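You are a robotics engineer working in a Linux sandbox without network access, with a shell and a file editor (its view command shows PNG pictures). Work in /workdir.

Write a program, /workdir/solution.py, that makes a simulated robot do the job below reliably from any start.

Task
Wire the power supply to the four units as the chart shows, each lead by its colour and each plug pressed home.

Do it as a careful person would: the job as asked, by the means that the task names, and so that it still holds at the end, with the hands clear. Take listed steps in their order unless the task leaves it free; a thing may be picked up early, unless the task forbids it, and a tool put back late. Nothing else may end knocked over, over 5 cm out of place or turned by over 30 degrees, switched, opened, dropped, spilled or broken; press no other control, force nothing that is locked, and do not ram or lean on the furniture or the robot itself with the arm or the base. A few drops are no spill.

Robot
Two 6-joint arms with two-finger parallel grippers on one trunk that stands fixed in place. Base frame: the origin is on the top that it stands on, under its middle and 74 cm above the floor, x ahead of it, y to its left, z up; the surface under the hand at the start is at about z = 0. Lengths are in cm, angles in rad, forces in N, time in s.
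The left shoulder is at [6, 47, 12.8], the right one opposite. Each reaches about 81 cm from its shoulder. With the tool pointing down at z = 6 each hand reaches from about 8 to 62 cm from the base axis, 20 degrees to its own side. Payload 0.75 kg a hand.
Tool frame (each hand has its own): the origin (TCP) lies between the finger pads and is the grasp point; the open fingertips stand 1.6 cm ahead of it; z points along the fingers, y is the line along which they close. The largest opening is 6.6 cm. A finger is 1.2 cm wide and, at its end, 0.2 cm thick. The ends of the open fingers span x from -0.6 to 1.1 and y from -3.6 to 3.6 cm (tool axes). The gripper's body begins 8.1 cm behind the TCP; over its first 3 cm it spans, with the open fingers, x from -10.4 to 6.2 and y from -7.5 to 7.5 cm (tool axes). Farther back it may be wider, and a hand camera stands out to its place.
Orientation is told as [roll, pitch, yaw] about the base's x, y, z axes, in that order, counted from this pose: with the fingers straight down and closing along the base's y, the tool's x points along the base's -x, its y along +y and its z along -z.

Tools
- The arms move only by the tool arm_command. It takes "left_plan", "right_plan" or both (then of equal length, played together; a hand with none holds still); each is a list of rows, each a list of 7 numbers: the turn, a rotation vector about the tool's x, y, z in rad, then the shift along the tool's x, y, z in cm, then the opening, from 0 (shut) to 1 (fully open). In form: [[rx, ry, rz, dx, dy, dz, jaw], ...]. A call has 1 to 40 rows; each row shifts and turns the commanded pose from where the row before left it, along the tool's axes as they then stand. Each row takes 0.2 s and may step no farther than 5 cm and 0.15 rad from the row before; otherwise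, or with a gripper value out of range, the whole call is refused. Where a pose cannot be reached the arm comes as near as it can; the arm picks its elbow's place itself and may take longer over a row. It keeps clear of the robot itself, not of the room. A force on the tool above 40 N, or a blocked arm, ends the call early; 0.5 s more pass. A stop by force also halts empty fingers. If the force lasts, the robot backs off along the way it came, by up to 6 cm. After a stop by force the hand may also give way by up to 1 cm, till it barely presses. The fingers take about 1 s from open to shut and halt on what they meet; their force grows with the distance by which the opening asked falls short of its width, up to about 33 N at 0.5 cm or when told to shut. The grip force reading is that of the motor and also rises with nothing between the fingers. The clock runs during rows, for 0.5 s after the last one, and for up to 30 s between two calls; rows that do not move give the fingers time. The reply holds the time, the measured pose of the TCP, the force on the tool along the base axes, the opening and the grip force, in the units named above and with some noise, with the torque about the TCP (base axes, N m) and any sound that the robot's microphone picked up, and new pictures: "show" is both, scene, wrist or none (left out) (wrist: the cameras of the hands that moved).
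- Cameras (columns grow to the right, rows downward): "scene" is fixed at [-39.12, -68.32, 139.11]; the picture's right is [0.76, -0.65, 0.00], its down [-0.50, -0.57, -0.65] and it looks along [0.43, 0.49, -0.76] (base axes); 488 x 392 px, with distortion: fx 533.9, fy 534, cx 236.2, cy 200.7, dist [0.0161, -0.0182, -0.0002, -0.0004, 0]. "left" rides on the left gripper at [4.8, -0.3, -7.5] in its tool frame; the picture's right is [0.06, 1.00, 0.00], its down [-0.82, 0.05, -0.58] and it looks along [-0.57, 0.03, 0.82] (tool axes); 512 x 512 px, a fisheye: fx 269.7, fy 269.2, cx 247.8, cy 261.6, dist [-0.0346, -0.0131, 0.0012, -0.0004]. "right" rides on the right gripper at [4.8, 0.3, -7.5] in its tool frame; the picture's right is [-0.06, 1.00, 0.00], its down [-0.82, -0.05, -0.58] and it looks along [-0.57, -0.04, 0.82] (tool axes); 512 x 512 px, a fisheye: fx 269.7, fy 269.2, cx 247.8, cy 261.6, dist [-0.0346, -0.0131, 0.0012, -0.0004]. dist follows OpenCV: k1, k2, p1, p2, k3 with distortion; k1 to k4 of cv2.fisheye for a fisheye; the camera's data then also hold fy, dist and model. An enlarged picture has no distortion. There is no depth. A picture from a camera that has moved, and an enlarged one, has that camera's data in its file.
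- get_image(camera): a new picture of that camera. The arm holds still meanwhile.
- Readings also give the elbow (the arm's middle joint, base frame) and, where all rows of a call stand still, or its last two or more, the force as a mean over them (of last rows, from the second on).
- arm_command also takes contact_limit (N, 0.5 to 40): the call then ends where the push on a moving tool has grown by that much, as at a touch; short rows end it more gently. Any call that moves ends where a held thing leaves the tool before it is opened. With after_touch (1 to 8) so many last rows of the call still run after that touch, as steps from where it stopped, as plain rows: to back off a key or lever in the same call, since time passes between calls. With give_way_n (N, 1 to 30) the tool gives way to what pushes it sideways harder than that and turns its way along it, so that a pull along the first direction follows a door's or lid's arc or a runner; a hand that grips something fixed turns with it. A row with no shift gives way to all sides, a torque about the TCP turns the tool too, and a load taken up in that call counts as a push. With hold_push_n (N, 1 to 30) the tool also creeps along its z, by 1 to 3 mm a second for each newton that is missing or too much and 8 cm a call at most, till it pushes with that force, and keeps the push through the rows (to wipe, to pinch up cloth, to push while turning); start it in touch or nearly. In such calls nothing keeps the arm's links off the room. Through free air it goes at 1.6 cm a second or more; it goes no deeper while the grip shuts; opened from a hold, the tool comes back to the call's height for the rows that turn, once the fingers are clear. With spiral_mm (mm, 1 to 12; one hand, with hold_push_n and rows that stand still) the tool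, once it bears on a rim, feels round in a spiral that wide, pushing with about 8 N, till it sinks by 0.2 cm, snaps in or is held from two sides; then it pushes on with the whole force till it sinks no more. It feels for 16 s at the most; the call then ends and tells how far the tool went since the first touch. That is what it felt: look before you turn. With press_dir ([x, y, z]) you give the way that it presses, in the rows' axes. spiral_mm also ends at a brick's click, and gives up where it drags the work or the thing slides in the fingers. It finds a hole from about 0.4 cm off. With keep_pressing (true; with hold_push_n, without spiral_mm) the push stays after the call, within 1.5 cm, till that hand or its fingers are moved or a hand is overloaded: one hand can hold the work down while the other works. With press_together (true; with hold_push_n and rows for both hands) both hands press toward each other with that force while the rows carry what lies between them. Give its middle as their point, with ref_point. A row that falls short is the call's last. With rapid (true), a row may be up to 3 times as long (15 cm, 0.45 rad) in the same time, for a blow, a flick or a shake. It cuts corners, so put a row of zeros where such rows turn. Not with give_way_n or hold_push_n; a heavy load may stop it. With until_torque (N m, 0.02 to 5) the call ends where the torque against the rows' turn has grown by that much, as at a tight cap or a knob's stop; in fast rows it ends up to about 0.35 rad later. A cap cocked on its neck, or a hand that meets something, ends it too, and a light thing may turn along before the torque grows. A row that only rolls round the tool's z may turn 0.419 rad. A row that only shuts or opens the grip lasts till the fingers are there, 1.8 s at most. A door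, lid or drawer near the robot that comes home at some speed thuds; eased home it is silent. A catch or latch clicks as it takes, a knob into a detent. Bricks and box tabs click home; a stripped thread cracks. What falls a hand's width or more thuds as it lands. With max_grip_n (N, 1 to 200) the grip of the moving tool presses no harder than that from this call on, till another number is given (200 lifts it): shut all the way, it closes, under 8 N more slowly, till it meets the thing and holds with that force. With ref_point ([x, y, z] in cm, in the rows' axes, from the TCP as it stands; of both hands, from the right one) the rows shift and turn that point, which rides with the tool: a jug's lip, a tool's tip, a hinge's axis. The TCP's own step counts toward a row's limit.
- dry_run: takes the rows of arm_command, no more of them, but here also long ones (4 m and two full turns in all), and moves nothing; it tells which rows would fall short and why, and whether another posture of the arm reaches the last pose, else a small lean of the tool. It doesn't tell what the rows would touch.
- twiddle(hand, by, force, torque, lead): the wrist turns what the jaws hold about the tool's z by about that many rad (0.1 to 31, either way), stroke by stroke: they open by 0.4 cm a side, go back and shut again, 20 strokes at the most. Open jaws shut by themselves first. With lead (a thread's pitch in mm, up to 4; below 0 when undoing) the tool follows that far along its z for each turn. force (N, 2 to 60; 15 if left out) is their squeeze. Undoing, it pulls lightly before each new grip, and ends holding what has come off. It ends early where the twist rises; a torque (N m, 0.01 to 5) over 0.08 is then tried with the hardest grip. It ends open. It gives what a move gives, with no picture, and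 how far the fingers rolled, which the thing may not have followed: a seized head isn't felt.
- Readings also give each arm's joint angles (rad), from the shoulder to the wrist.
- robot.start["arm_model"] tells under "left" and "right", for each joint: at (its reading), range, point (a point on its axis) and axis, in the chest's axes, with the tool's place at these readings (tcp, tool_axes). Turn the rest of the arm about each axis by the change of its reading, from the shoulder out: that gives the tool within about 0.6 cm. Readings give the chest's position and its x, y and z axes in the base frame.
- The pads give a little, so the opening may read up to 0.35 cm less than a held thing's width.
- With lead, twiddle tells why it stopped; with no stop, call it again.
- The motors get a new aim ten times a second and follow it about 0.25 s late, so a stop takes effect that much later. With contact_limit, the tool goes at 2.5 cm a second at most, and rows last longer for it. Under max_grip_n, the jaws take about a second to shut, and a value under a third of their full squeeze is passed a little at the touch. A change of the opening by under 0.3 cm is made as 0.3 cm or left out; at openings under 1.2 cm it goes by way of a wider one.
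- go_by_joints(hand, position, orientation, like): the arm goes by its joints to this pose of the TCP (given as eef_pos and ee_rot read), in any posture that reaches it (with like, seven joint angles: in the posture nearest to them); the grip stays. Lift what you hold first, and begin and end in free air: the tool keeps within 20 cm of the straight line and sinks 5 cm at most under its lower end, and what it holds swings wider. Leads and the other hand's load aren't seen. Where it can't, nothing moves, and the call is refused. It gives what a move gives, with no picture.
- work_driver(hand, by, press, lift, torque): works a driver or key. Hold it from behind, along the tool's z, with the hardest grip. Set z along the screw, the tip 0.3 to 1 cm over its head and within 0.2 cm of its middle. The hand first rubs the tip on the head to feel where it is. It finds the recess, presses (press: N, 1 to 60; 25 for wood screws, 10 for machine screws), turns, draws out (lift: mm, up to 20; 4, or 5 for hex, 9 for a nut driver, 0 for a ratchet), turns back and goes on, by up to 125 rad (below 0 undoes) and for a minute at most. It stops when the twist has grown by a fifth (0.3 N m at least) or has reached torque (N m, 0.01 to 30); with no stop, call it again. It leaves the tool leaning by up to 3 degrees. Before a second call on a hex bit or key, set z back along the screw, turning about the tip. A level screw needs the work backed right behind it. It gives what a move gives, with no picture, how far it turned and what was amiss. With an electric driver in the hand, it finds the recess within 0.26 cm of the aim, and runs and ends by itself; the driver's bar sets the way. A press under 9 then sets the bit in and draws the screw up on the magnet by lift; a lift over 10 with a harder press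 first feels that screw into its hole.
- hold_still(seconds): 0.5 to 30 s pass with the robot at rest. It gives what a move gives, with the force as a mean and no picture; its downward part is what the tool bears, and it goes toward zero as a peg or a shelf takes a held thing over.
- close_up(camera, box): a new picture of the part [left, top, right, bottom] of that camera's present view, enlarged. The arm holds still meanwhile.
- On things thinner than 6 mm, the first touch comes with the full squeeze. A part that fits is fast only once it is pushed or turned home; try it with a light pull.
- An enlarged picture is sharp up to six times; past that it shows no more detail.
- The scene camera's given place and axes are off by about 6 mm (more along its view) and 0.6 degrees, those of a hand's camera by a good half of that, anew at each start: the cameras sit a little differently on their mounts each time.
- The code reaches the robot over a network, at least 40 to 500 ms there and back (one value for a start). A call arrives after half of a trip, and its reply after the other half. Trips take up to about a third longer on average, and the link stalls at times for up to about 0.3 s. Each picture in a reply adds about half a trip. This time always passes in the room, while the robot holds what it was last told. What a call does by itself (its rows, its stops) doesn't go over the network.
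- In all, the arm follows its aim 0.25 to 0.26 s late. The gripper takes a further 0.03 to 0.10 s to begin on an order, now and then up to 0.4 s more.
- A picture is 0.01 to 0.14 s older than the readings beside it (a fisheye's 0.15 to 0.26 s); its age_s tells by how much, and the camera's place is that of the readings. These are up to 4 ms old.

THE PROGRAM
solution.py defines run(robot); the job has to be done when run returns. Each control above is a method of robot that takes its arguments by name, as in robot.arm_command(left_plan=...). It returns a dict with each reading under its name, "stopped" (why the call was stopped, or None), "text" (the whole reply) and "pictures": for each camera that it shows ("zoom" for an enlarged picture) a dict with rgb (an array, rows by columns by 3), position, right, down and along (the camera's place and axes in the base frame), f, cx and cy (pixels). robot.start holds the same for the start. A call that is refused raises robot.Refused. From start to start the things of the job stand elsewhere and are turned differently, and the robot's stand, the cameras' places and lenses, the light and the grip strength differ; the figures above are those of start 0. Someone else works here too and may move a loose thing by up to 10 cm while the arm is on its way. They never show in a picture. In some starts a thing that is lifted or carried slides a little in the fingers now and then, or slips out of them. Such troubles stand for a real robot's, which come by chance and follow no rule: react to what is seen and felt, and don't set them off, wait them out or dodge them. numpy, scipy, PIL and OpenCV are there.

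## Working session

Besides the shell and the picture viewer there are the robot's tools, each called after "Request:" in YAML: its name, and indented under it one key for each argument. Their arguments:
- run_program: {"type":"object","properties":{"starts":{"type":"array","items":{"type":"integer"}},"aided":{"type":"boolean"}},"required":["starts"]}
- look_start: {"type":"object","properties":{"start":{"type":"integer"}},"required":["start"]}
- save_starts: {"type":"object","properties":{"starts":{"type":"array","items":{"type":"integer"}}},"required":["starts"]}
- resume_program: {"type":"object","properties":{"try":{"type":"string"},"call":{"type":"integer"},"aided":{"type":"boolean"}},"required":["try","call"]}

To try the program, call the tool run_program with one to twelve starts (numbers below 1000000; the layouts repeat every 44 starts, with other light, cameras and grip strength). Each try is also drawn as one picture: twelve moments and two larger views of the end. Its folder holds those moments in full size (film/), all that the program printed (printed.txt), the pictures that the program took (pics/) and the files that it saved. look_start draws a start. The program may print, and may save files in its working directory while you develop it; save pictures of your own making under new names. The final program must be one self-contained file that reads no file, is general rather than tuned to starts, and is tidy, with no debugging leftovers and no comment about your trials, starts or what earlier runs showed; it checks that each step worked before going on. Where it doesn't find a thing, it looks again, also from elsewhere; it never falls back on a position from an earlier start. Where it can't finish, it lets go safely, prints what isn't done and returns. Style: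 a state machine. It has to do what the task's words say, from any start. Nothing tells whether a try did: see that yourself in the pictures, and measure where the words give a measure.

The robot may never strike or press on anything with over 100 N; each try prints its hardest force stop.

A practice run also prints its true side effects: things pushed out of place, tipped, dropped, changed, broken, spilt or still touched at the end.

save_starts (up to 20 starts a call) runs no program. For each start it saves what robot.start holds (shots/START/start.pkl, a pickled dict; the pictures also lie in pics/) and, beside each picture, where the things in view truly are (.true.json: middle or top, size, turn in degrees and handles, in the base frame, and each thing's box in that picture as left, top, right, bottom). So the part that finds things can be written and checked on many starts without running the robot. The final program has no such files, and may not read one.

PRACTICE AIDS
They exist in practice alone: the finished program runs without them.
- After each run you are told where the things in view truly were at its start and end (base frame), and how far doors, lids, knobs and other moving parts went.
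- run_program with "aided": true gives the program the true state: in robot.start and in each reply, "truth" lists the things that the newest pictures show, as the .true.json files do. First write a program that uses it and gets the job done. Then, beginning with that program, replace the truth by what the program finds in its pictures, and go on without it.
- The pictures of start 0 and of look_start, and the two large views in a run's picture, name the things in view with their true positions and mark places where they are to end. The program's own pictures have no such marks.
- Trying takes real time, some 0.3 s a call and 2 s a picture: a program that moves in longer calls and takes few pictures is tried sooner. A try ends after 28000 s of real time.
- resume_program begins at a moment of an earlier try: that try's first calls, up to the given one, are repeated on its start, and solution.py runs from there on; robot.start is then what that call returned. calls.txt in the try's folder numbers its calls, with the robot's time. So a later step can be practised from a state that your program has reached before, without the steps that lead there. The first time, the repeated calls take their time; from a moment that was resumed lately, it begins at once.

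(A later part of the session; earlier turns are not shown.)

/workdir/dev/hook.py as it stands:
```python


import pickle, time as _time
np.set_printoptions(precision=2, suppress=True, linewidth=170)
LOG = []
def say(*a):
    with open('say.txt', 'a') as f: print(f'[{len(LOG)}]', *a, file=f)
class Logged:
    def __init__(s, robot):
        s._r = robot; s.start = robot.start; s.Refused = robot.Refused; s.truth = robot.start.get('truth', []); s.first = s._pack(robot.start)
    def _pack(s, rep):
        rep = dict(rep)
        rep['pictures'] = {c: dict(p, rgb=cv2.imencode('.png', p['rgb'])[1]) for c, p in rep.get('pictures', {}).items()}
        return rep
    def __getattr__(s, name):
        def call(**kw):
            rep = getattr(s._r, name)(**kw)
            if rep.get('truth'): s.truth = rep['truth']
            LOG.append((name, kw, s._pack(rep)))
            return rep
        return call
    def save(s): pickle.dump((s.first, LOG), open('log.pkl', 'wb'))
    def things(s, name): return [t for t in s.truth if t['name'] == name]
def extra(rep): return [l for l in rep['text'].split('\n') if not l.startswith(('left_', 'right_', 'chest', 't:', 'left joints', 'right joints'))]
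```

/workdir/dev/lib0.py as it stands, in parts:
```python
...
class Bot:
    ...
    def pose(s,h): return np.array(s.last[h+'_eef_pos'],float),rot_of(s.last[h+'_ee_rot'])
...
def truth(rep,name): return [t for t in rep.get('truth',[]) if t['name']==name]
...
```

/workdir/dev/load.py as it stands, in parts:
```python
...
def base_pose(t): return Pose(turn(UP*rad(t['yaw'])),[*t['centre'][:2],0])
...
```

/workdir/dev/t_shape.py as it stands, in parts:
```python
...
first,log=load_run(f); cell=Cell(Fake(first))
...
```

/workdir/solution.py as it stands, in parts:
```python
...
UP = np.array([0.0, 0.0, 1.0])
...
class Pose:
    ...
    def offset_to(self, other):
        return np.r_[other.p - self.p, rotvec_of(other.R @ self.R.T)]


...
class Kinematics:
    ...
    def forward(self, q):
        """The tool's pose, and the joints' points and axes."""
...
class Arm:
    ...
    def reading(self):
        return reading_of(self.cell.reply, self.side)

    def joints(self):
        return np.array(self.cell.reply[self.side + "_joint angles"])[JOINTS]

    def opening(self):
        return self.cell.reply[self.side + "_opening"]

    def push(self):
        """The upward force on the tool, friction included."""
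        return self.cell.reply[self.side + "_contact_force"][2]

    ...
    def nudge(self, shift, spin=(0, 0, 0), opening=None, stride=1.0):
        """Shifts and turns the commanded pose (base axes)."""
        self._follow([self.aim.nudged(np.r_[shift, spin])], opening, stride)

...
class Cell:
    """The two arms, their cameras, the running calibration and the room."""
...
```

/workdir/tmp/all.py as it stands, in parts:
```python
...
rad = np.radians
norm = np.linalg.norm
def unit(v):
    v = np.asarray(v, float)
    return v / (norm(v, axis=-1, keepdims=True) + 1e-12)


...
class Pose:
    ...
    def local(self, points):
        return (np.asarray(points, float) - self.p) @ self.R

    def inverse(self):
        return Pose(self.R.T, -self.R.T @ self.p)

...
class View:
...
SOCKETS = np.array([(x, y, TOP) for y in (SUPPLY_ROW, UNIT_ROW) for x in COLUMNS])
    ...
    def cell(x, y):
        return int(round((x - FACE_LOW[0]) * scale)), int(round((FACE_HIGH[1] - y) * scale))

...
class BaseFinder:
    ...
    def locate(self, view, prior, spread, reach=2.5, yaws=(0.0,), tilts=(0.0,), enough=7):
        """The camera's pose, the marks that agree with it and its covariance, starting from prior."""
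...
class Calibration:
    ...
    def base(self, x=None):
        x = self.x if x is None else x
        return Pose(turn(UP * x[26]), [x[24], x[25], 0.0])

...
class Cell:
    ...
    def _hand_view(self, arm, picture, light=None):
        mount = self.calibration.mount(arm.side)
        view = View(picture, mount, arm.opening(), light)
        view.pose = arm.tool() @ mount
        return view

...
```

```bash
cd /workdir && cat >> dev/t_shape.py <<'EOF'
print('scale check')
errs=[]
for i,kind,z,g,closing,tr,p in cases:
    side=log[i-1][1]['camera']; arm=cell.arms[side]; cell.reply=log[i-3][2]; rep=log[i-2][2]
    wide=cell._hand_view(arm,rep['pictures'][side]); tb=[t for t in rep['truth'] if t['name']=='machine base']
    colour='yellow' if i<240 else 'blue'; tp=min(truth(rep,colour+' plug'),key=lambda t:norm(t['centre']-p.centre))
    cam,marks,_=cell.finder.locate(wide,cell.calibration.base().inverse()@wide.pose,np.r_[[.3]*3,rad([.7]*3)],reach=1.5)
    if len(marks)<4 or not tb: print(i,kind,'no marks; z err',round(p.centre[2]-tp['centre'][2],2), 'dist',norm(p.centre-z.pose.p).round(1)); continue
    est=cam(z.pose.local(p.centre)); tru=base_pose(tb[0]).local(tp['centre']); s=unit(tru-cam.p)
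    tip=cam(z.pose.local(p.tip)); so=SOCKETS[norm(SOCKETS-tip,axis=1).argmin()]
    print(i,kind,len(marks),est-tru,'along',round((est-tru)@s,2),'of',norm(tru-cam.p).round(1),'tip-socket',tip-so,'along',round((tip-so)[:2]@unit(s[:2]),2)); errs.append((est-tru)@s/norm(tru-cam.p))
print(np.mean(errs),np.std(errs))
EOF
python dev/t_shape.py | sed -n '/scale check/,$p'
```

```text
scale check
43 loose no marks; z err -0.3 dist 9.1
52 held 6 [ 0.11  0.26 -0.05] along 0.05 of 9.0 tip-socket [ 0.32 -0.13  2.55] along 0.35
69 inspect HEATER 8 [ 0.13  0.21 -0.01] along 0.07 of 12.9 tip-socket [ 0.28 -0.06 -0.3 ] along 0.29
86 loose 6 [0.07 0.24 0.01] along -0.04 of 9.1 tip-socket [ 0.08 -0.05 -0.26] along 0.09
89 loose 5 [ 0.1   0.23 -0.02] along 0.0 of 8.6 tip-socket [ 0.13 -0.07 -0.3 ] along 0.15
98 held no marks; z err 0.04 dist 8.7
114 inspect HEATER 9 [-0.08  0.28  0.03] along -0.2 of 12.5 tip-socket [ 0.21 -0.07 -0.44] along 0.22
128 loose no marks; z err -0.18 dist 10.2
135 held 16 [-0.32  0.12 -0.06] along 0.25 of 10.1 tip-socket [-0.31 -0.14  3.24] along 0.34
154 inspect C 12 [ 0.    0.22 -0.04] along -0.09 of 13.4 tip-socket [-0.13 -0.1  -0.33] along 0.16
176 loose 7 [-0.01  0.19 -0.08] along -0.01 of 8.5 tip-socket [ 0.05 -0.09 -0.38] along 0.07
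183 held 15 [ 0.11  0.3  -0.05] along -0.02 of 8.5 tip-socket [ 0.44 -0.    3.21] along 0.4
200 held 15 [ 0.02  0.25 -0.05] along -0.08 of 8.5 tip-socket [ 0.22 -0.23  2.71] along 0.29
217 held 14 [ 0.1   0.28 -0.04] along -0.02 of 8.5 tip-socket [0.41 0.14 4.11] along 0.31
255 loose no marks; z err -0.34 dist 9.3
264 held 19 [ 0.12  0.27 -0.05] along -0.0 of 9.3 tip-socket [ 0.16 -0.17  2.85] along 0.21
279 inspect PUMP 13 [ 0.32  0.29 -0.1 ] along 0.2 of 13.0 tip-socket [ 0.33 -0.13 -0.5 ] along 0.35
296 loose 6 [ 0.12  0.44 -0.09] along 0.26 of 9.0 tip-socket [-0.03 -0.02 -0.47] along -0.03
299 loose 5 [ 0.12  0.45 -0.09] along 0.26 of 8.6 tip-socket [-0.03 -0.   -0.47] along -0.02
308 held 13 [0.02 0.36 0.05] along 0.32 of 8.5 tip-socket [0.2  0.54 2.72] along 0.52
324 inspect PUMP 16 [-0.04  0.43 -0.03] along 0.39 of 12.8 tip-socket [-0.03  0.06 -0.18] along 0.06
342 loose no marks; z err -0.18 dist 9.3
345 loose no marks; z err -0.1 dist 8.7
354 held 9 [ 0.03  0.48 -0.07] along 0.47 of 8.3 tip-socket [0.17 0.38 2.84] along 0.35
368 inspect PUMP 10 [-0.06  0.46 -0.04] along 0.45 of 12.2 tip-socket [-0.02 -0.01 -0.53] along -0.01
0.012220197010750517 0.01954885967523107
```

```bash
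cd /workdir && python - <<'EOF'
import cv2,numpy as np
a=[cv2.imread(f'start0/pics/000_{c}.png') for c in ('scene','right')]
print([x.shape for x in a])
a=[cv2.resize(x,None,fx=900/x.shape[0],fy=900/x.shape[0],interpolation=cv2.INTER_CUBIC) for x in a]
cv2.imwrite('tmp/m.png',np.hstack(a))
EOF
ls start0 start0/pics; cat start0/pics/000_scene.json | head -c 1500; for r in 011 012 013 014 015; do echo $r; head -c 1200 runs/${r}_start15/printed.txt; done
```

```text
[(392, 488, 3), (512, 512, 3)]
start0:
pics

start0/pics:
000_left.json
000_left.png
000_right.json
000_right.png
000_scene.json
000_scene.png
{"position": [-39.12, -68.32, 139.11], "right": [0.7568, -0.6537, 0.0], "down": [-0.4966, -0.5748, -0.6504], "along": [0.4251, 0.4922, -0.7596], "f": 533.9, "cx": 236.2, "cy": 200.7, "fy": 534.0, "dist": [0.0161, -0.0182, -0.0002, -0.0004, 0], "model": "radial", "age_s": 0.072}011
012
013
014
015
```

View /workdir/tmp/m.png

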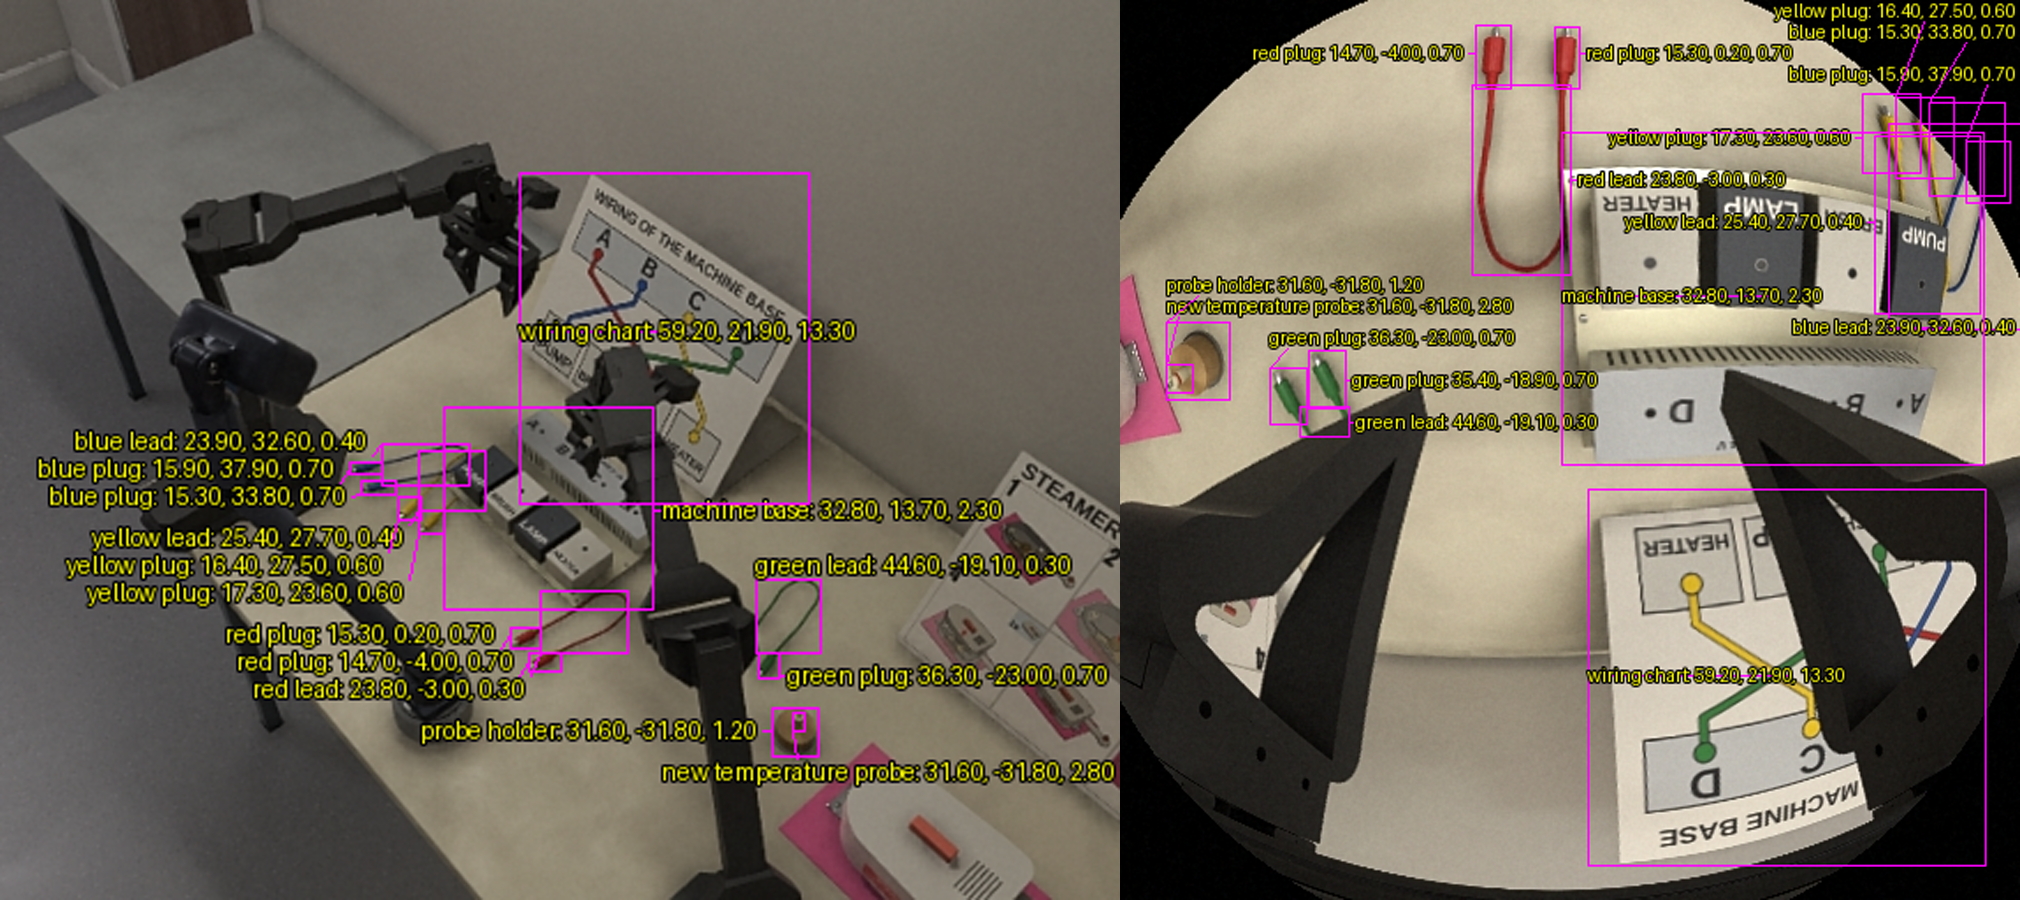

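```bash
cd /workdir && for e in 9 10 11; do echo "--- e$e"; cat dev/e$e.py | cut -c1-260; done; for r in 012 013 014 015; do echo "--- $r"; cut -c1-230 runs/${r}_start15/say.txt | tail -32; done
```

```text
--- e9
def exp(robot):
    cell=resumed(robot,'009_start15'); L=cell.arms['left']; cal=cell.calibration; L.jaw=0
    cal.x,cal.cov,_,_,_,S=pickle.load(open('/workdir/runs/011_start15/state.pkl','rb'))
    def look(tag):
        robot.get_image(camera='left'); t=max(robot.things('yellow plug'),key=lambda t:t['centre'][2]); say(tag,t['centre'],t['tilt'],'tool',L.tool().p,L.force(),L.opening()); return t
    look('start')
    for i in range(12):
        r=L.command([[0,0,0,0,0,-.25,0]]+[[0.]*7]*3); say(extra(r),r['stopped'],L.tool().p,L.force())
        if i%2: look('pull')
--- e10
def exp(robot):
    cell=resumed(robot,'009_start15'); L=cell.arms['left']; cal=cell.calibration; L.jaw=0
    cal.x,cal.cov,_,_,_,S=pickle.load(open('/workdir/runs/011_start15/state.pkl','rb'))
    def look(tag,z=True):
        v=cell.look(L)
        if z: cell.close_up(L,v,S+[0,0,2],2.5)
        t=max(robot.things('yellow plug'),key=lambda t:t['centre'][2]); say(tag,t['centre'],t['tilt'],'tool',L.tool().p,L.force(),L.opening()); return t
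    P=L.tool().p.copy()
    L.grip(.35); L.command([[0,0,0,0,0,-3.9,.35]]); L.grip(0); look('relief')
    for i in range(16):
        d=np.r_[(P-L.tool().p)[:2]*.9,-.45 if L.force()[2]<28 else -.25]@L.tool().R
        r=L.command([[0,0,0,*(d/2),0]]*2+[[0.]*7]*3); say(extra(r),r['stopped'],L.force(),L.tool().p,L.opening())
        if r['stopped']: break
        if i%4==3: look('push',False)
    look('more')
--- e11
def exp(robot):
    cell=resumed(robot,'009_start15'); L=cell.arms['left']; cal=cell.calibration; L.jaw=0
    cal.x,cal.cov,_,_,_,S=pickle.load(open('/workdir/runs/011_start15/state.pkl','rb'))
    first,log=pickle.load(open(f'/workdir/runs/009_start15/log.pkl','rb'))
    scene=View(robot.start['pictures']['scene'])
    def look(tag):
        m=scene.pixels(L.tool().p*[1,1,.7]); robot.close_up(camera='scene',box=[int(m[0]-55),int(m[1]-55),int(m[0]+55),int(m[1]+55)])
        say(tag,L.tool().p,[(t['centre'],t['yaw'],t['tilt']) for t in robot.things('yellow plug')],[t['centre'] for t in robot.things('yellow lead')])
    G=L.tool(); look('start')
    for y in (4,8,12,16):
        line(L,G.shifted([-y*.6,y*.8,1.5])); look('drag')
    R=tool_axes(rad(0),rad(-52)); P=np.array([28,34,0.])
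    line(L,Pose(G.R,P+[0,0,7.5])); look('raised')
    line(L,Pose(R,P+[0,0,7.5])); look('upright')
    line(L,Pose(R,P+[0,0,12])); look('upright')
    line(L,Pose(R,P+[0,0,18])); look('upright')
    line(L,Pose(R,P+[0,0,26])); look('upright')
    line(L,Pose(R,P+[0,0,7.5])); look('down')
    line(L,Pose(R,P+[-8,0,7.5])); look('back')
    line(L,Pose(R,P+[-8,-8,7.5])); look('right')
--- 012
[2] start [29.9, 0.9, 6.4] 1 tool [30.12  0.88  7.35] [-0.54  1.08  4.06] 1.17
[3] [] None [30.12  0.88  7.35] [-1.69  3.35  2.68]
[4] [] None [30.12  0.88  7.35] [-6.19 10.21 -3.33]
[5] pull [29.9, 0.9, 6.4] 1 tool [30.12  0.88  7.35] [-6.19 10.21 -3.33] 1.17
[6] [] None [30.13  0.88  7.36] [-5.19  8.85 -6.05]
[7] [] None [30.13  0.89  7.36] [-4.93  9.11 -8.46]
[8] pull [29.9, 0.9, 6.4] 1 tool [30.13  0.89  7.36] [-4.93  9.11 -8.46] 1.17
[9] [] None [30.14  0.88  7.36] [ -6.2   10.67 -10.87]
[10] [] None [30.    1.01  7.37] [ -6.48  11.3  -12.98]
[11] pull [29.8, 1.0, 6.4] 1 tool [30.    1.01  7.37] [ -6.48  11.3  -12.98] 1.17
[12] [] None [29.96  1.04  7.38] [ -8.32  14.19 -14.66]
[13] [] None [29.87  1.09  7.39] [ -6.36  10.98 -14.84]
[14] pull [29.6, 1.1, 6.4] 0 tool [29.87  1.09  7.39] [ -6.36  10.98 -14.84] 1.17
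[15] [] None [29.81  1.11  7.56] [ -5.98   9.88 -14.1 ]
[16] [] None [29.9   1.01  8.04] [-1.28  1.41 -5.82]
[17] pull [29.6, 1.1, 7.1] 0 tool [29.9   1.01  8.04] [-1.28  1.41 -5.82] 1.17
[18] [] None [30.06  1.08  8.21] [ 0.18 -0.81 -6.15]
[19] [] None [30.05  1.07  8.35] [ 0.55 -1.3  -6.56]
[20] pull [29.8, 1.1, 7.4] 0 tool [30.05  1.07  8.35] [ 0.55 -1.3  -6.56] 1.17
--- 013
[6] relief [29.8, 0.9, 6.4] 2 tool [30.08  1.14  8.89] [-0.49  0.16 -1.54] 1.12
[7] [] [ 0.79 -2.42 17.19]
[9] push [30.0, 0.6, 6.4] 8 tool [30.16  0.78  8.79] [ 0.79 -2.42 17.19] 1.14
[10] [] [-3.44  5.66 30.06]
[12] push [29.9, 0.6, 6.3] 10 tool [30.16  0.5   8.21] [-3.44  5.66 30.06] 1.17
[13] [] None [-7.3 11.2 28.4] [30.09  0.31  7.62]
[14] [] None [-2.3  2.7 28.5] [30.07  0.23  7.3 ]
[15] [] None [-3.7  3.8 29.8] [30.06  0.22  7.17]
[17] more [29.9, 0.6, 6.3] 10 tool [30.06  0.21  7.17] [-3.7  3.8 29.8] 1.17
--- 014
[6] relief [29.9, 0.9, 6.4] 0 tool [30.19  1.1   9.85] [-2.77  4.36 -4.13] 0.51
[7] [] None [-4.97 10.07 -0.18] [30.19  1.07  9.85] 0.51
[8] [] None [-8.66 17.35  0.23] [30.2   0.9   9.85] 0.51
[9] [] None [ 3.55 -5.39 10.69] [30.28  0.68  9.84] 0.51
[10] [] None [ 4.94 -7.62 13.52] [30.26  0.69  9.83] 0.51
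[11] push [30.0, 0.6, 6.4] 8 tool [30.26  0.69  9.83] [ 4.94 -7.62 13.52] 0.51
[12] [] None [ 5.86 -8.9  14.74] [30.23  0.72  9.83] 0.51
[13] [] None [  6.52 -10.07  17.38] [30.19  0.78  9.82] 0.51
[14] [] None [ 5.43 -8.11 20.62] [30.15  0.82  9.82] 0.51
[15] [] None [ 5.44 -8.07 24.63] [30.13  0.86  9.83] 0.51
[16] push [29.9, 0.7, 6.4] 6 tool [30.13  0.86  9.83] [ 5.44 -8.07 24.63] 0.51
[17] [] None [ 5.79 -9.15 28.32] [30.12  0.86  9.81] 0.51
[18] [] None [ 6.04 -8.85 31.6 ] [30.14  0.78  9.79] 0.51
[19] [] None [  6.55 -10.38  32.04] [30.14  0.77  9.78] 0.51
[20] [] None [  7.42 -12.12  33.48] [30.13  0.79  9.77] 0.51
[21] push [29.9, 0.6, 6.4] 7 tool [30.13  0.79  9.77] [  7.42 -12.12  33.48] 0.51
[22] [] None [  7.12 -11.73  35.85] [30.13  0.79  9.76] 0.51
[23] ['stops so far: 1, the hardest at 40 N', 'stopped in row 3 (left hand): the force on the tool passed its limit at 40 N (the readings are from after the stop); the commanded pose is now the measured one'] stopped in row 3 (lef
[25] more [29.9, 0.7, 6.4] 6 tool [30.1   0.85  9.66] [-2.   6.1  0.7] 0.55
--- 015
[2] start [33.76 32.54  1.43] [([32.9, 32.6, 0.7], 81.0, 90), ([32.2, 28.6, 0.7], 81.0, 90)] [[41.3, 29.2, 0.3]]
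[4] drag [31.33 35.79  2.4 ] [([30.3, 35.9, 1.7], 82.0, 91), ([31.4, 28.5, 0.7], 97.0, 90)] [[39.7, 32.5, 0.6]]
[6] drag [28.89 38.95  2.58] [([27.9, 39.0, 1.8], 82.0, 91), ([30.7, 28.4, 0.7], 116.0, 90)] [[37.7, 35.4, 0.6]]
[8] drag [26.51 42.01  2.66] [([25.5, 42.1, 1.9], 82.0, 91), ([29.7, 28.0, 0.7], 130.0, 90)] [[35.5, 37.2, 0.7]]
[10] drag [24.16 45.23  2.8 ] [([23.1, 45.3, 2.0], 82.0, 90), ([28.4, 27.6, 0.7], 146.0, 90)] [[32.8, 38.9, 0.9]]
[12] raised [27.83 34.07  7.44] [([26.9, 34.0, 6.7], 82.0, 90), ([28.3, 26.7, 0.7], 108.0, 90)] [[36.1, 31.9, 2.7]]
[14] upright [27.95 33.99  7.63] [([28.4, 34.0, 7.2], 96.0, 0), ([27.0, 26.3, 2.1], 125.0, 25)] [[30.7, 28.7, 12.3]]
[16] upright [27.86 34.21 11.58] [([28.2, 34.2, 11.2], 96.0, 1), ([26.8, 26.2, 2.2], 117.0, 17)] [[29.9, 27.8, 13.9]]
[18] upright [27.78 34.57 17.38] [([28.1, 34.5, 17.0], 96.0, 1), ([28.3, 28.2, 2.3], 106.0, 6)] [[29.5, 28.3, 15.8]]
[20] upright [27.77 34.25 25.33] [([28.0, 34.2, 25.0], 96.0, 1), ([28.4, 28.3, 7.1], 109.0, 2)] [[29.4, 28.6, 21.5]]
[22] down [28.   33.96  7.73] [([28.4, 33.9, 7.2], 96.0, 0), ([29.3, 29.9, 1.6], 109.0, 49)] [[30.9, 27.2, 10.7]]
[24] back [19.91 33.99  7.46] [([20.2, 34.0, 6.9], 97.0, 0), ([27.5, 32.0, 1.1], 84.0, 67)] [[21.1, 27.9, 8.4]]
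[26] right [19.9  26.52  7.21] [([20.3, 26.4, 6.6], 97.0, 1), ([27.6, 31.3, 0.8], 114.0, 82)] [[22.9, 22.6, 6.1]]
```

```bash
cd /workdir && tail -5 runs/009_start15/calls.txt; head -3 runs/014_start15/calls.txt; sed -n '/def resumed/,/^def [a-z]/p' dev/lib0.py; grep -n "" runs/014_start15/calls.txt | sed -n '60,75p' | cut -c1-150; wc -l runs/009_start15/calls.txt runs/014_start15/calls.txt; tail -22 runs/009_start15/say.txt | cut -c1-200
```

```text
60 81.6 s get_image
61 82.3 s close_up
62 85.3 s arm_command
63 85.7 s get_image
64 86.3 s close_up
1 2.7 s arm_command
2 5.4 s arm_command
3 5.7 s get_image
60:60 97.1 s get_image
61:61 97.8 s close_up
62:62 99.9 s arm_command
63:63 101.7 s arm_command
64:64 103.6 s arm_command
65:65 105.5 s arm_command
66:66 105.8 s get_image
67:67 108.0 s arm_command
68:68 109.8 s arm_command
69:69 111.7 s arm_command
70:70 113.6 s arm_command
71:71 113.9 s get_image
72:72 116.1 s arm_command
73:73 117.9 s arm_command
74:74 119.8 s arm_command
75:75 121.7 s arm_command
  64 runs/009_start15/calls.txt
  80 runs/014_start15/calls.txt
 144 total
[16] down [-0.41 -0.91 -1.55 -1.42 -0.08  0.91] [0.08 0.01 0.04] [ 1.7 -1.2  3.7]
[17] 1.14 [ 0.01  0.03 -0.07]
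[22] settle [-0.29  8.1  -4.56 -4.9   6.87 -4.95] [ 0.11  0.02 -0.16]
[23] settle [-0.9   4.72  5.02 -4.11 -3.32  4.76] [ 0.05  0.09 -0.34]
[24] settle [-1.19  3.26 -3.96  1.7   1.41 -5.8 ] [ 0.06 -0.03 -0.06]
[25] settle [-1.03 -1.83  6.68 -1.19 -3.55  6.03] [ 0.02  0.12 -0.1 ]
[27] above 10 [29.9, 1.2, 7.3] 1 S [30.1   1.08  4.6 ] pred [30.15  1.18  7.19] [  2.1 -15.2  -4.9] 1.14
[30] in 0 [29.9, 1.3, 6.9] 1 S [30.1   1.08  4.6 ] pred [30.13  1.24  6.78] [-1.   8.8  6. ] 1.14
[33] in 0 [29.9, 0.9, 6.7] 1 S [30.1   1.08  4.6 ] pred [30.14  0.92  6.63] [-3.2 11.1  6.1] 1.14
[37] open 7 [29.9, 0.9, 6.7] 1 S [30.1   1.08  4.6 ] pred [30.06  1.06  6.47] [  2.19 -12.97  -5.15] 2.95
[39] [] [-0.01  0.07 -0.37]
[46] 0.4979131230633385
[48] over 10 [30.0, 0.5, 6.7] 10 S [30.1   1.08  4.6 ] pred [30.01  1.33  8.96] [  9.8 -18.4   0.8] 2.33
[49] every row is in reach
[52] around 8 [30.0, 0.4, 6.7] 14 S [30.1   1.08  4.6 ] pred [30.15  1.23  7.03] [ 0.1 -1.2  3.7] 2.33
[55] grip 8 [30.0, 0.1, 6.6] 21 S [30.1   1.08  4.6 ] pred [30.16  1.33  6.88] [ 2.   -2.99  4.07] 0.0
[56] [] [ 0.    0.55 13.61]
[58] push 6 [33.8, 0.1, 1.7] 93 S [30.1   1.08  4.6 ] pred [30.15  1.31  5.06] [ 0.    0.55 13.61] 0.0
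[59] [] [-2.19  4.7  23.84]
[61] push 6 [33.8, 0.1, 1.7] 93 S [30.1   1.08  4.6 ] pred [30.14  1.3   5.06] [-2.19  4.7  23.84] 0.0
[62] [] [-3.81  7.49 32.35]
[64] push 6 [33.8, 0.1, 1.7] 93 S [30.1   1.08  4.6 ] pred [30.14  1.3   5.07] [-3.81  7.49 32.35] 0.0
```

```bash
cd /workdir && cat src/*.py dev/hook.py > solution.py && cat >> solution.py <<'EOF'

YIELD=np.array([15,3.4,3.4,13,11,100])*1e-5
def run(robot):
    robot=Logged(robot)
    first,_=pickle.load(open('/workdir/runs/016_start15/log.pkl','rb'))
    first['pictures']={c:dict(p,rgb=cv2.imdecode(p['rgb'],1)) for c,p in first['pictures'].items()}
    robot.start=first; cell=Cell(robot); cell.calibration.x=pickle.load(open('/workdir/runs/016_start15/snaps.pkl','rb'))[0]['x']
    cell.reply=robot.hold_still(seconds=.5); L=cell.arms['left']; L.aim=L.reading(); L.jaw=0
    def look(tag):
        robot.get_image(camera='left'); t=max(robot.things('yellow plug'),key=lambda t:t['centre'][2]); say(tag,t['centre'],t['tilt'])
    def give(F):
        tool,pts,ax=L.kinematics.forward(L.joints()); J=np.c_[np.cross(ax,tool.p-pts),ax].T
        return J@(YIELD*(J[:3].T@F))
    T=L.tool(); look('start'); say(give(-UP))
    try:
        for i in range(22):
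            e=L.tool().offset_to(T); e[2]=0
            d=0.8*e+give(-UP*(3.5 if L.push()<25 else 2.0 if L.push()<33 else 0.))*(norm(e[:2])<.12)
            L.nudge(d[:3],d[3:],stride=.3)
            o=T.offset_to(L.tool()); say(d[:3],'off',o[:3],np.degrees(o[3:]),'F',np.array(cell.reply['left_contact_force']),L.opening())
            if i%3==2: look('   truth')
    except Setback: say(extra(cell.reply))
    look('end'); robot.save()
EOF
```

```text
(no output)
```

Request:
resume_program:
  try: "014_start15"
  call: 61
  aided: true

```text
start 15: the program ran to its end; ended at 131 s after 32 calls; force stops 0; side effects: rack yellow c is still touched; rack yellow lead is still touched; picture: runs/017_start15/film.png
truly, at the start (base frame, cm): red lead middle [37.4, -15.4, 0.3]; red plug middle [31.6, -8.4, 0.7], turned 53.0 degrees; red plug middle [29.0, -11.8, 0.7], turned 53.0 degrees; blue lead middle [46.5, 44.8, 0.3]; blue plug middle [37.4, 43.8, 0.7], turned 110.0 degrees; blue plug middle [38.8, 39.9, 0.7], turned 110.0 degrees; yellow lead middle [41.3, 29.2, 0.3]; yellow plug middle [32.9, 32.7, 0.7], turned 81.0 degrees; yellow plug middle [32.2, 28.6, 0.7], turned 81.0 degrees; green lead middle [27.4, -15.7, 0.3]; green plug middle [18.6, -12.8, 0.7], turned 90.0 degrees; green plug middle [18.6, -16.9, 0.7], turned 90.0 degrees; machine base middle [34.9, 10.4, 2.3], turned -95.0 degrees; wiring chart middle [59.6, 0.1, 13.3], turned -95.0 degrees; new temperature probe middle [29.7, -34.8, 2.8], turned -95.0 degrees; probe holder middle [29.7, -34.8, 1.2], turned -95.0 degrees
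truly, at the end (base frame, cm): red lead middle [37.4, -15.4, 0.3]; red plug middle [31.6, -8.4, 0.7], turned 53.0 degrees; red plug middle [29.0, -11.8, 0.7], turned 53.0 degrees; blue lead middle [46.5, 44.8, 0.3]; blue plug middle [37.4, 43.8, 0.7], turned 110.0 degrees; blue plug middle [38.8, 39.9, 0.7], turned 110.0 degrees; yellow lead middle [32.9, -3.4, 6.0]; yellow plug middle [29.9, 0.9, 6.0], turned 97.0 degrees; yellow plug middle [33.6, 5.4, 1.7], turned 175.0 degrees; green lead middle [27.4, -15.7, 0.3]; green plug middle [18.6, -12.8, 0.7], turned 90.0 degrees; green plug middle [18.6, -16.9, 0.7], turned 90.0 degrees; machine base middle [34.9, 10.4, 2.3], turned -95.0 degrees; new temperature probe middle [29.7, -34.8, 2.8], turned -95.0 degrees; probe holder middle [29.7, -34.8, 1.2], turned -95.0 degrees; wiring chart middle [59.6, 0.1, 13.3], turned -95.0 degrees
```

```bash
cd /workdir && cat runs/017_start15/say.txt | cut -c1-200
```

```text
[2] start [29.9, 0.9, 6.4] 0
[2] [-0.01  0.02 -0.12  0.    0.   -0.  ]
[3] [-0.04  0.08 -0.42] off [-0.   -0.01  0.  ] [-0.06  0.   -0.  ] F [-5.5 10.3 -0.3] 0.51
[4] [-0.04  0.09 -0.42] off [ 0.   -0.01 -0.  ] [ 0. -0.  0.] F [-8.2 15.1 -0.9] 0.51
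[5] [-0.04  0.09 -0.42] off [-0.   -0.04 -0.  ] [0.11 0.06 0.01] F [-7.4 12.8 -0.3] 0.51
[6]    truth [29.9, 0.9, 6.4] 1
[7] [-0.04  0.11 -0.42] off [ 0.01 -0.1  -0.02] [-0.23 -0.   -0.12] F [ 5.9 -9.6 13. ] 0.51
[8] [-0.04  0.16 -0.42] off [ 0.01 -0.11 -0.02] [-0.29 -0.   -0.  ] F [ 3.4 -8.6 13. ] 0.51
[9] [-0.05  0.17 -0.42] off [-0.02 -0.06 -0.02] [-0.06 -0.11 -0.  ] F [ 1.2 -2.3 14.1] 0.51
[10]    truth [29.9, 0.9, 6.4] 1
[11] [-0.02  0.13 -0.42] off [-0.05 -0.04 -0.01] [-0.18 -0.11  0.1 ] F [  5.4 -10.1  20.6] 0.51
[12] [ 0.    0.12 -0.42] off [-0.08  0.13 -0.09] [0.45 0.06 0.12] F [-5.6  9.4 17.1] 0.51
[13] [ 0.06 -0.1   0.  ] off [-0.06  0.13 -0.32] [0.63 0.29 0.02] F [-4.9  7.9 15.1] 0.51
[14]    truth [29.9, 1.0, 6.0] 2
[15] [ 0.05 -0.11  0.  ] off [-0.03  0.02 -0.41] [ 0.35  0.29 -0.16] F [-1.5  1.8 18.5] 0.51
[16] [-0.02  0.06 -0.41] off [-0.02 -0.01 -0.42] [ 0.    0.12 -0.18] F [ 4.  -7.6 24.4] 0.51
[17] [-0.02  0.09 -0.41] off [-0.04 -0.01 -0.42] [-0.28 -0.11 -0.15] F [ 1.  -3.9 26. ] 0.51
[18]    truth [29.9, 0.9, 6.0] 0
[19] [ 0.01  0.06 -0.24] off [-0.04 -0.02 -0.42] [-0.06 -0.06 -0.02] F [-6.8 12.6 22. ] 0.51
[20] [-0.01  0.1  -0.41] off [-0.05 -0.02 -0.42] [ 0.11  0.06 -0.01] F [-10.1  16.6  25.2] 0.51
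[21] [ 0.02  0.06 -0.24] off [-0.05 -0.02 -0.42] [-0.    0.06 -0.01] F [-2.2  3.2 30.7] 0.51
[22]    truth [29.9, 0.9, 6.0] 0
[23] [ 0.02  0.06 -0.24] off [-0.05 -0.03 -0.42] [ 0.23  0.17 -0.  ] F [-10.9  17.9  29.2] 0.51
[24] [ 0.02  0.07 -0.24] off [-0.04 -0.04 -0.53] [ 0.11  0.06 -0.01] F [ 1.2 -3.5 38.1] 0.55
[25] [0.03 0.03 0.  ] off [-0.03 -0.05 -0.53] [ 0.11  0.06 -0.01] F [ 0.5 -3.3 38.2] 0.53
[26]    truth [29.9, 0.9, 6.0] 0
[27] [0.03 0.04 0.  ] off [-0.03 -0.05 -0.56] [ 0.11  0.06 -0.01] F [ 2.5 -7.8 38.7] 0.55
[28] [0.02 0.04 0.  ] off [-0.03 -0.04 -0.61] [ 0.06  0.06 -0.08] F [ 3.1 -8.4 37.7] 0.55
[29] [0.03 0.03 0.  ] off [-0.03 -0.04 -0.61] [ 0.06  0.06 -0.08] F [ 2.3 -7.7 36.2] 0.55
[30]    truth [29.9, 0.9, 6.0] 0
[31] [0.03 0.03 0.  ] off [-0.03 -0.04 -0.61] [ 0.06  0.06 -0.08] F [ 0.5 -2.8 35.6] 0.55
[32] end [29.9, 0.9, 6.0] 0
```

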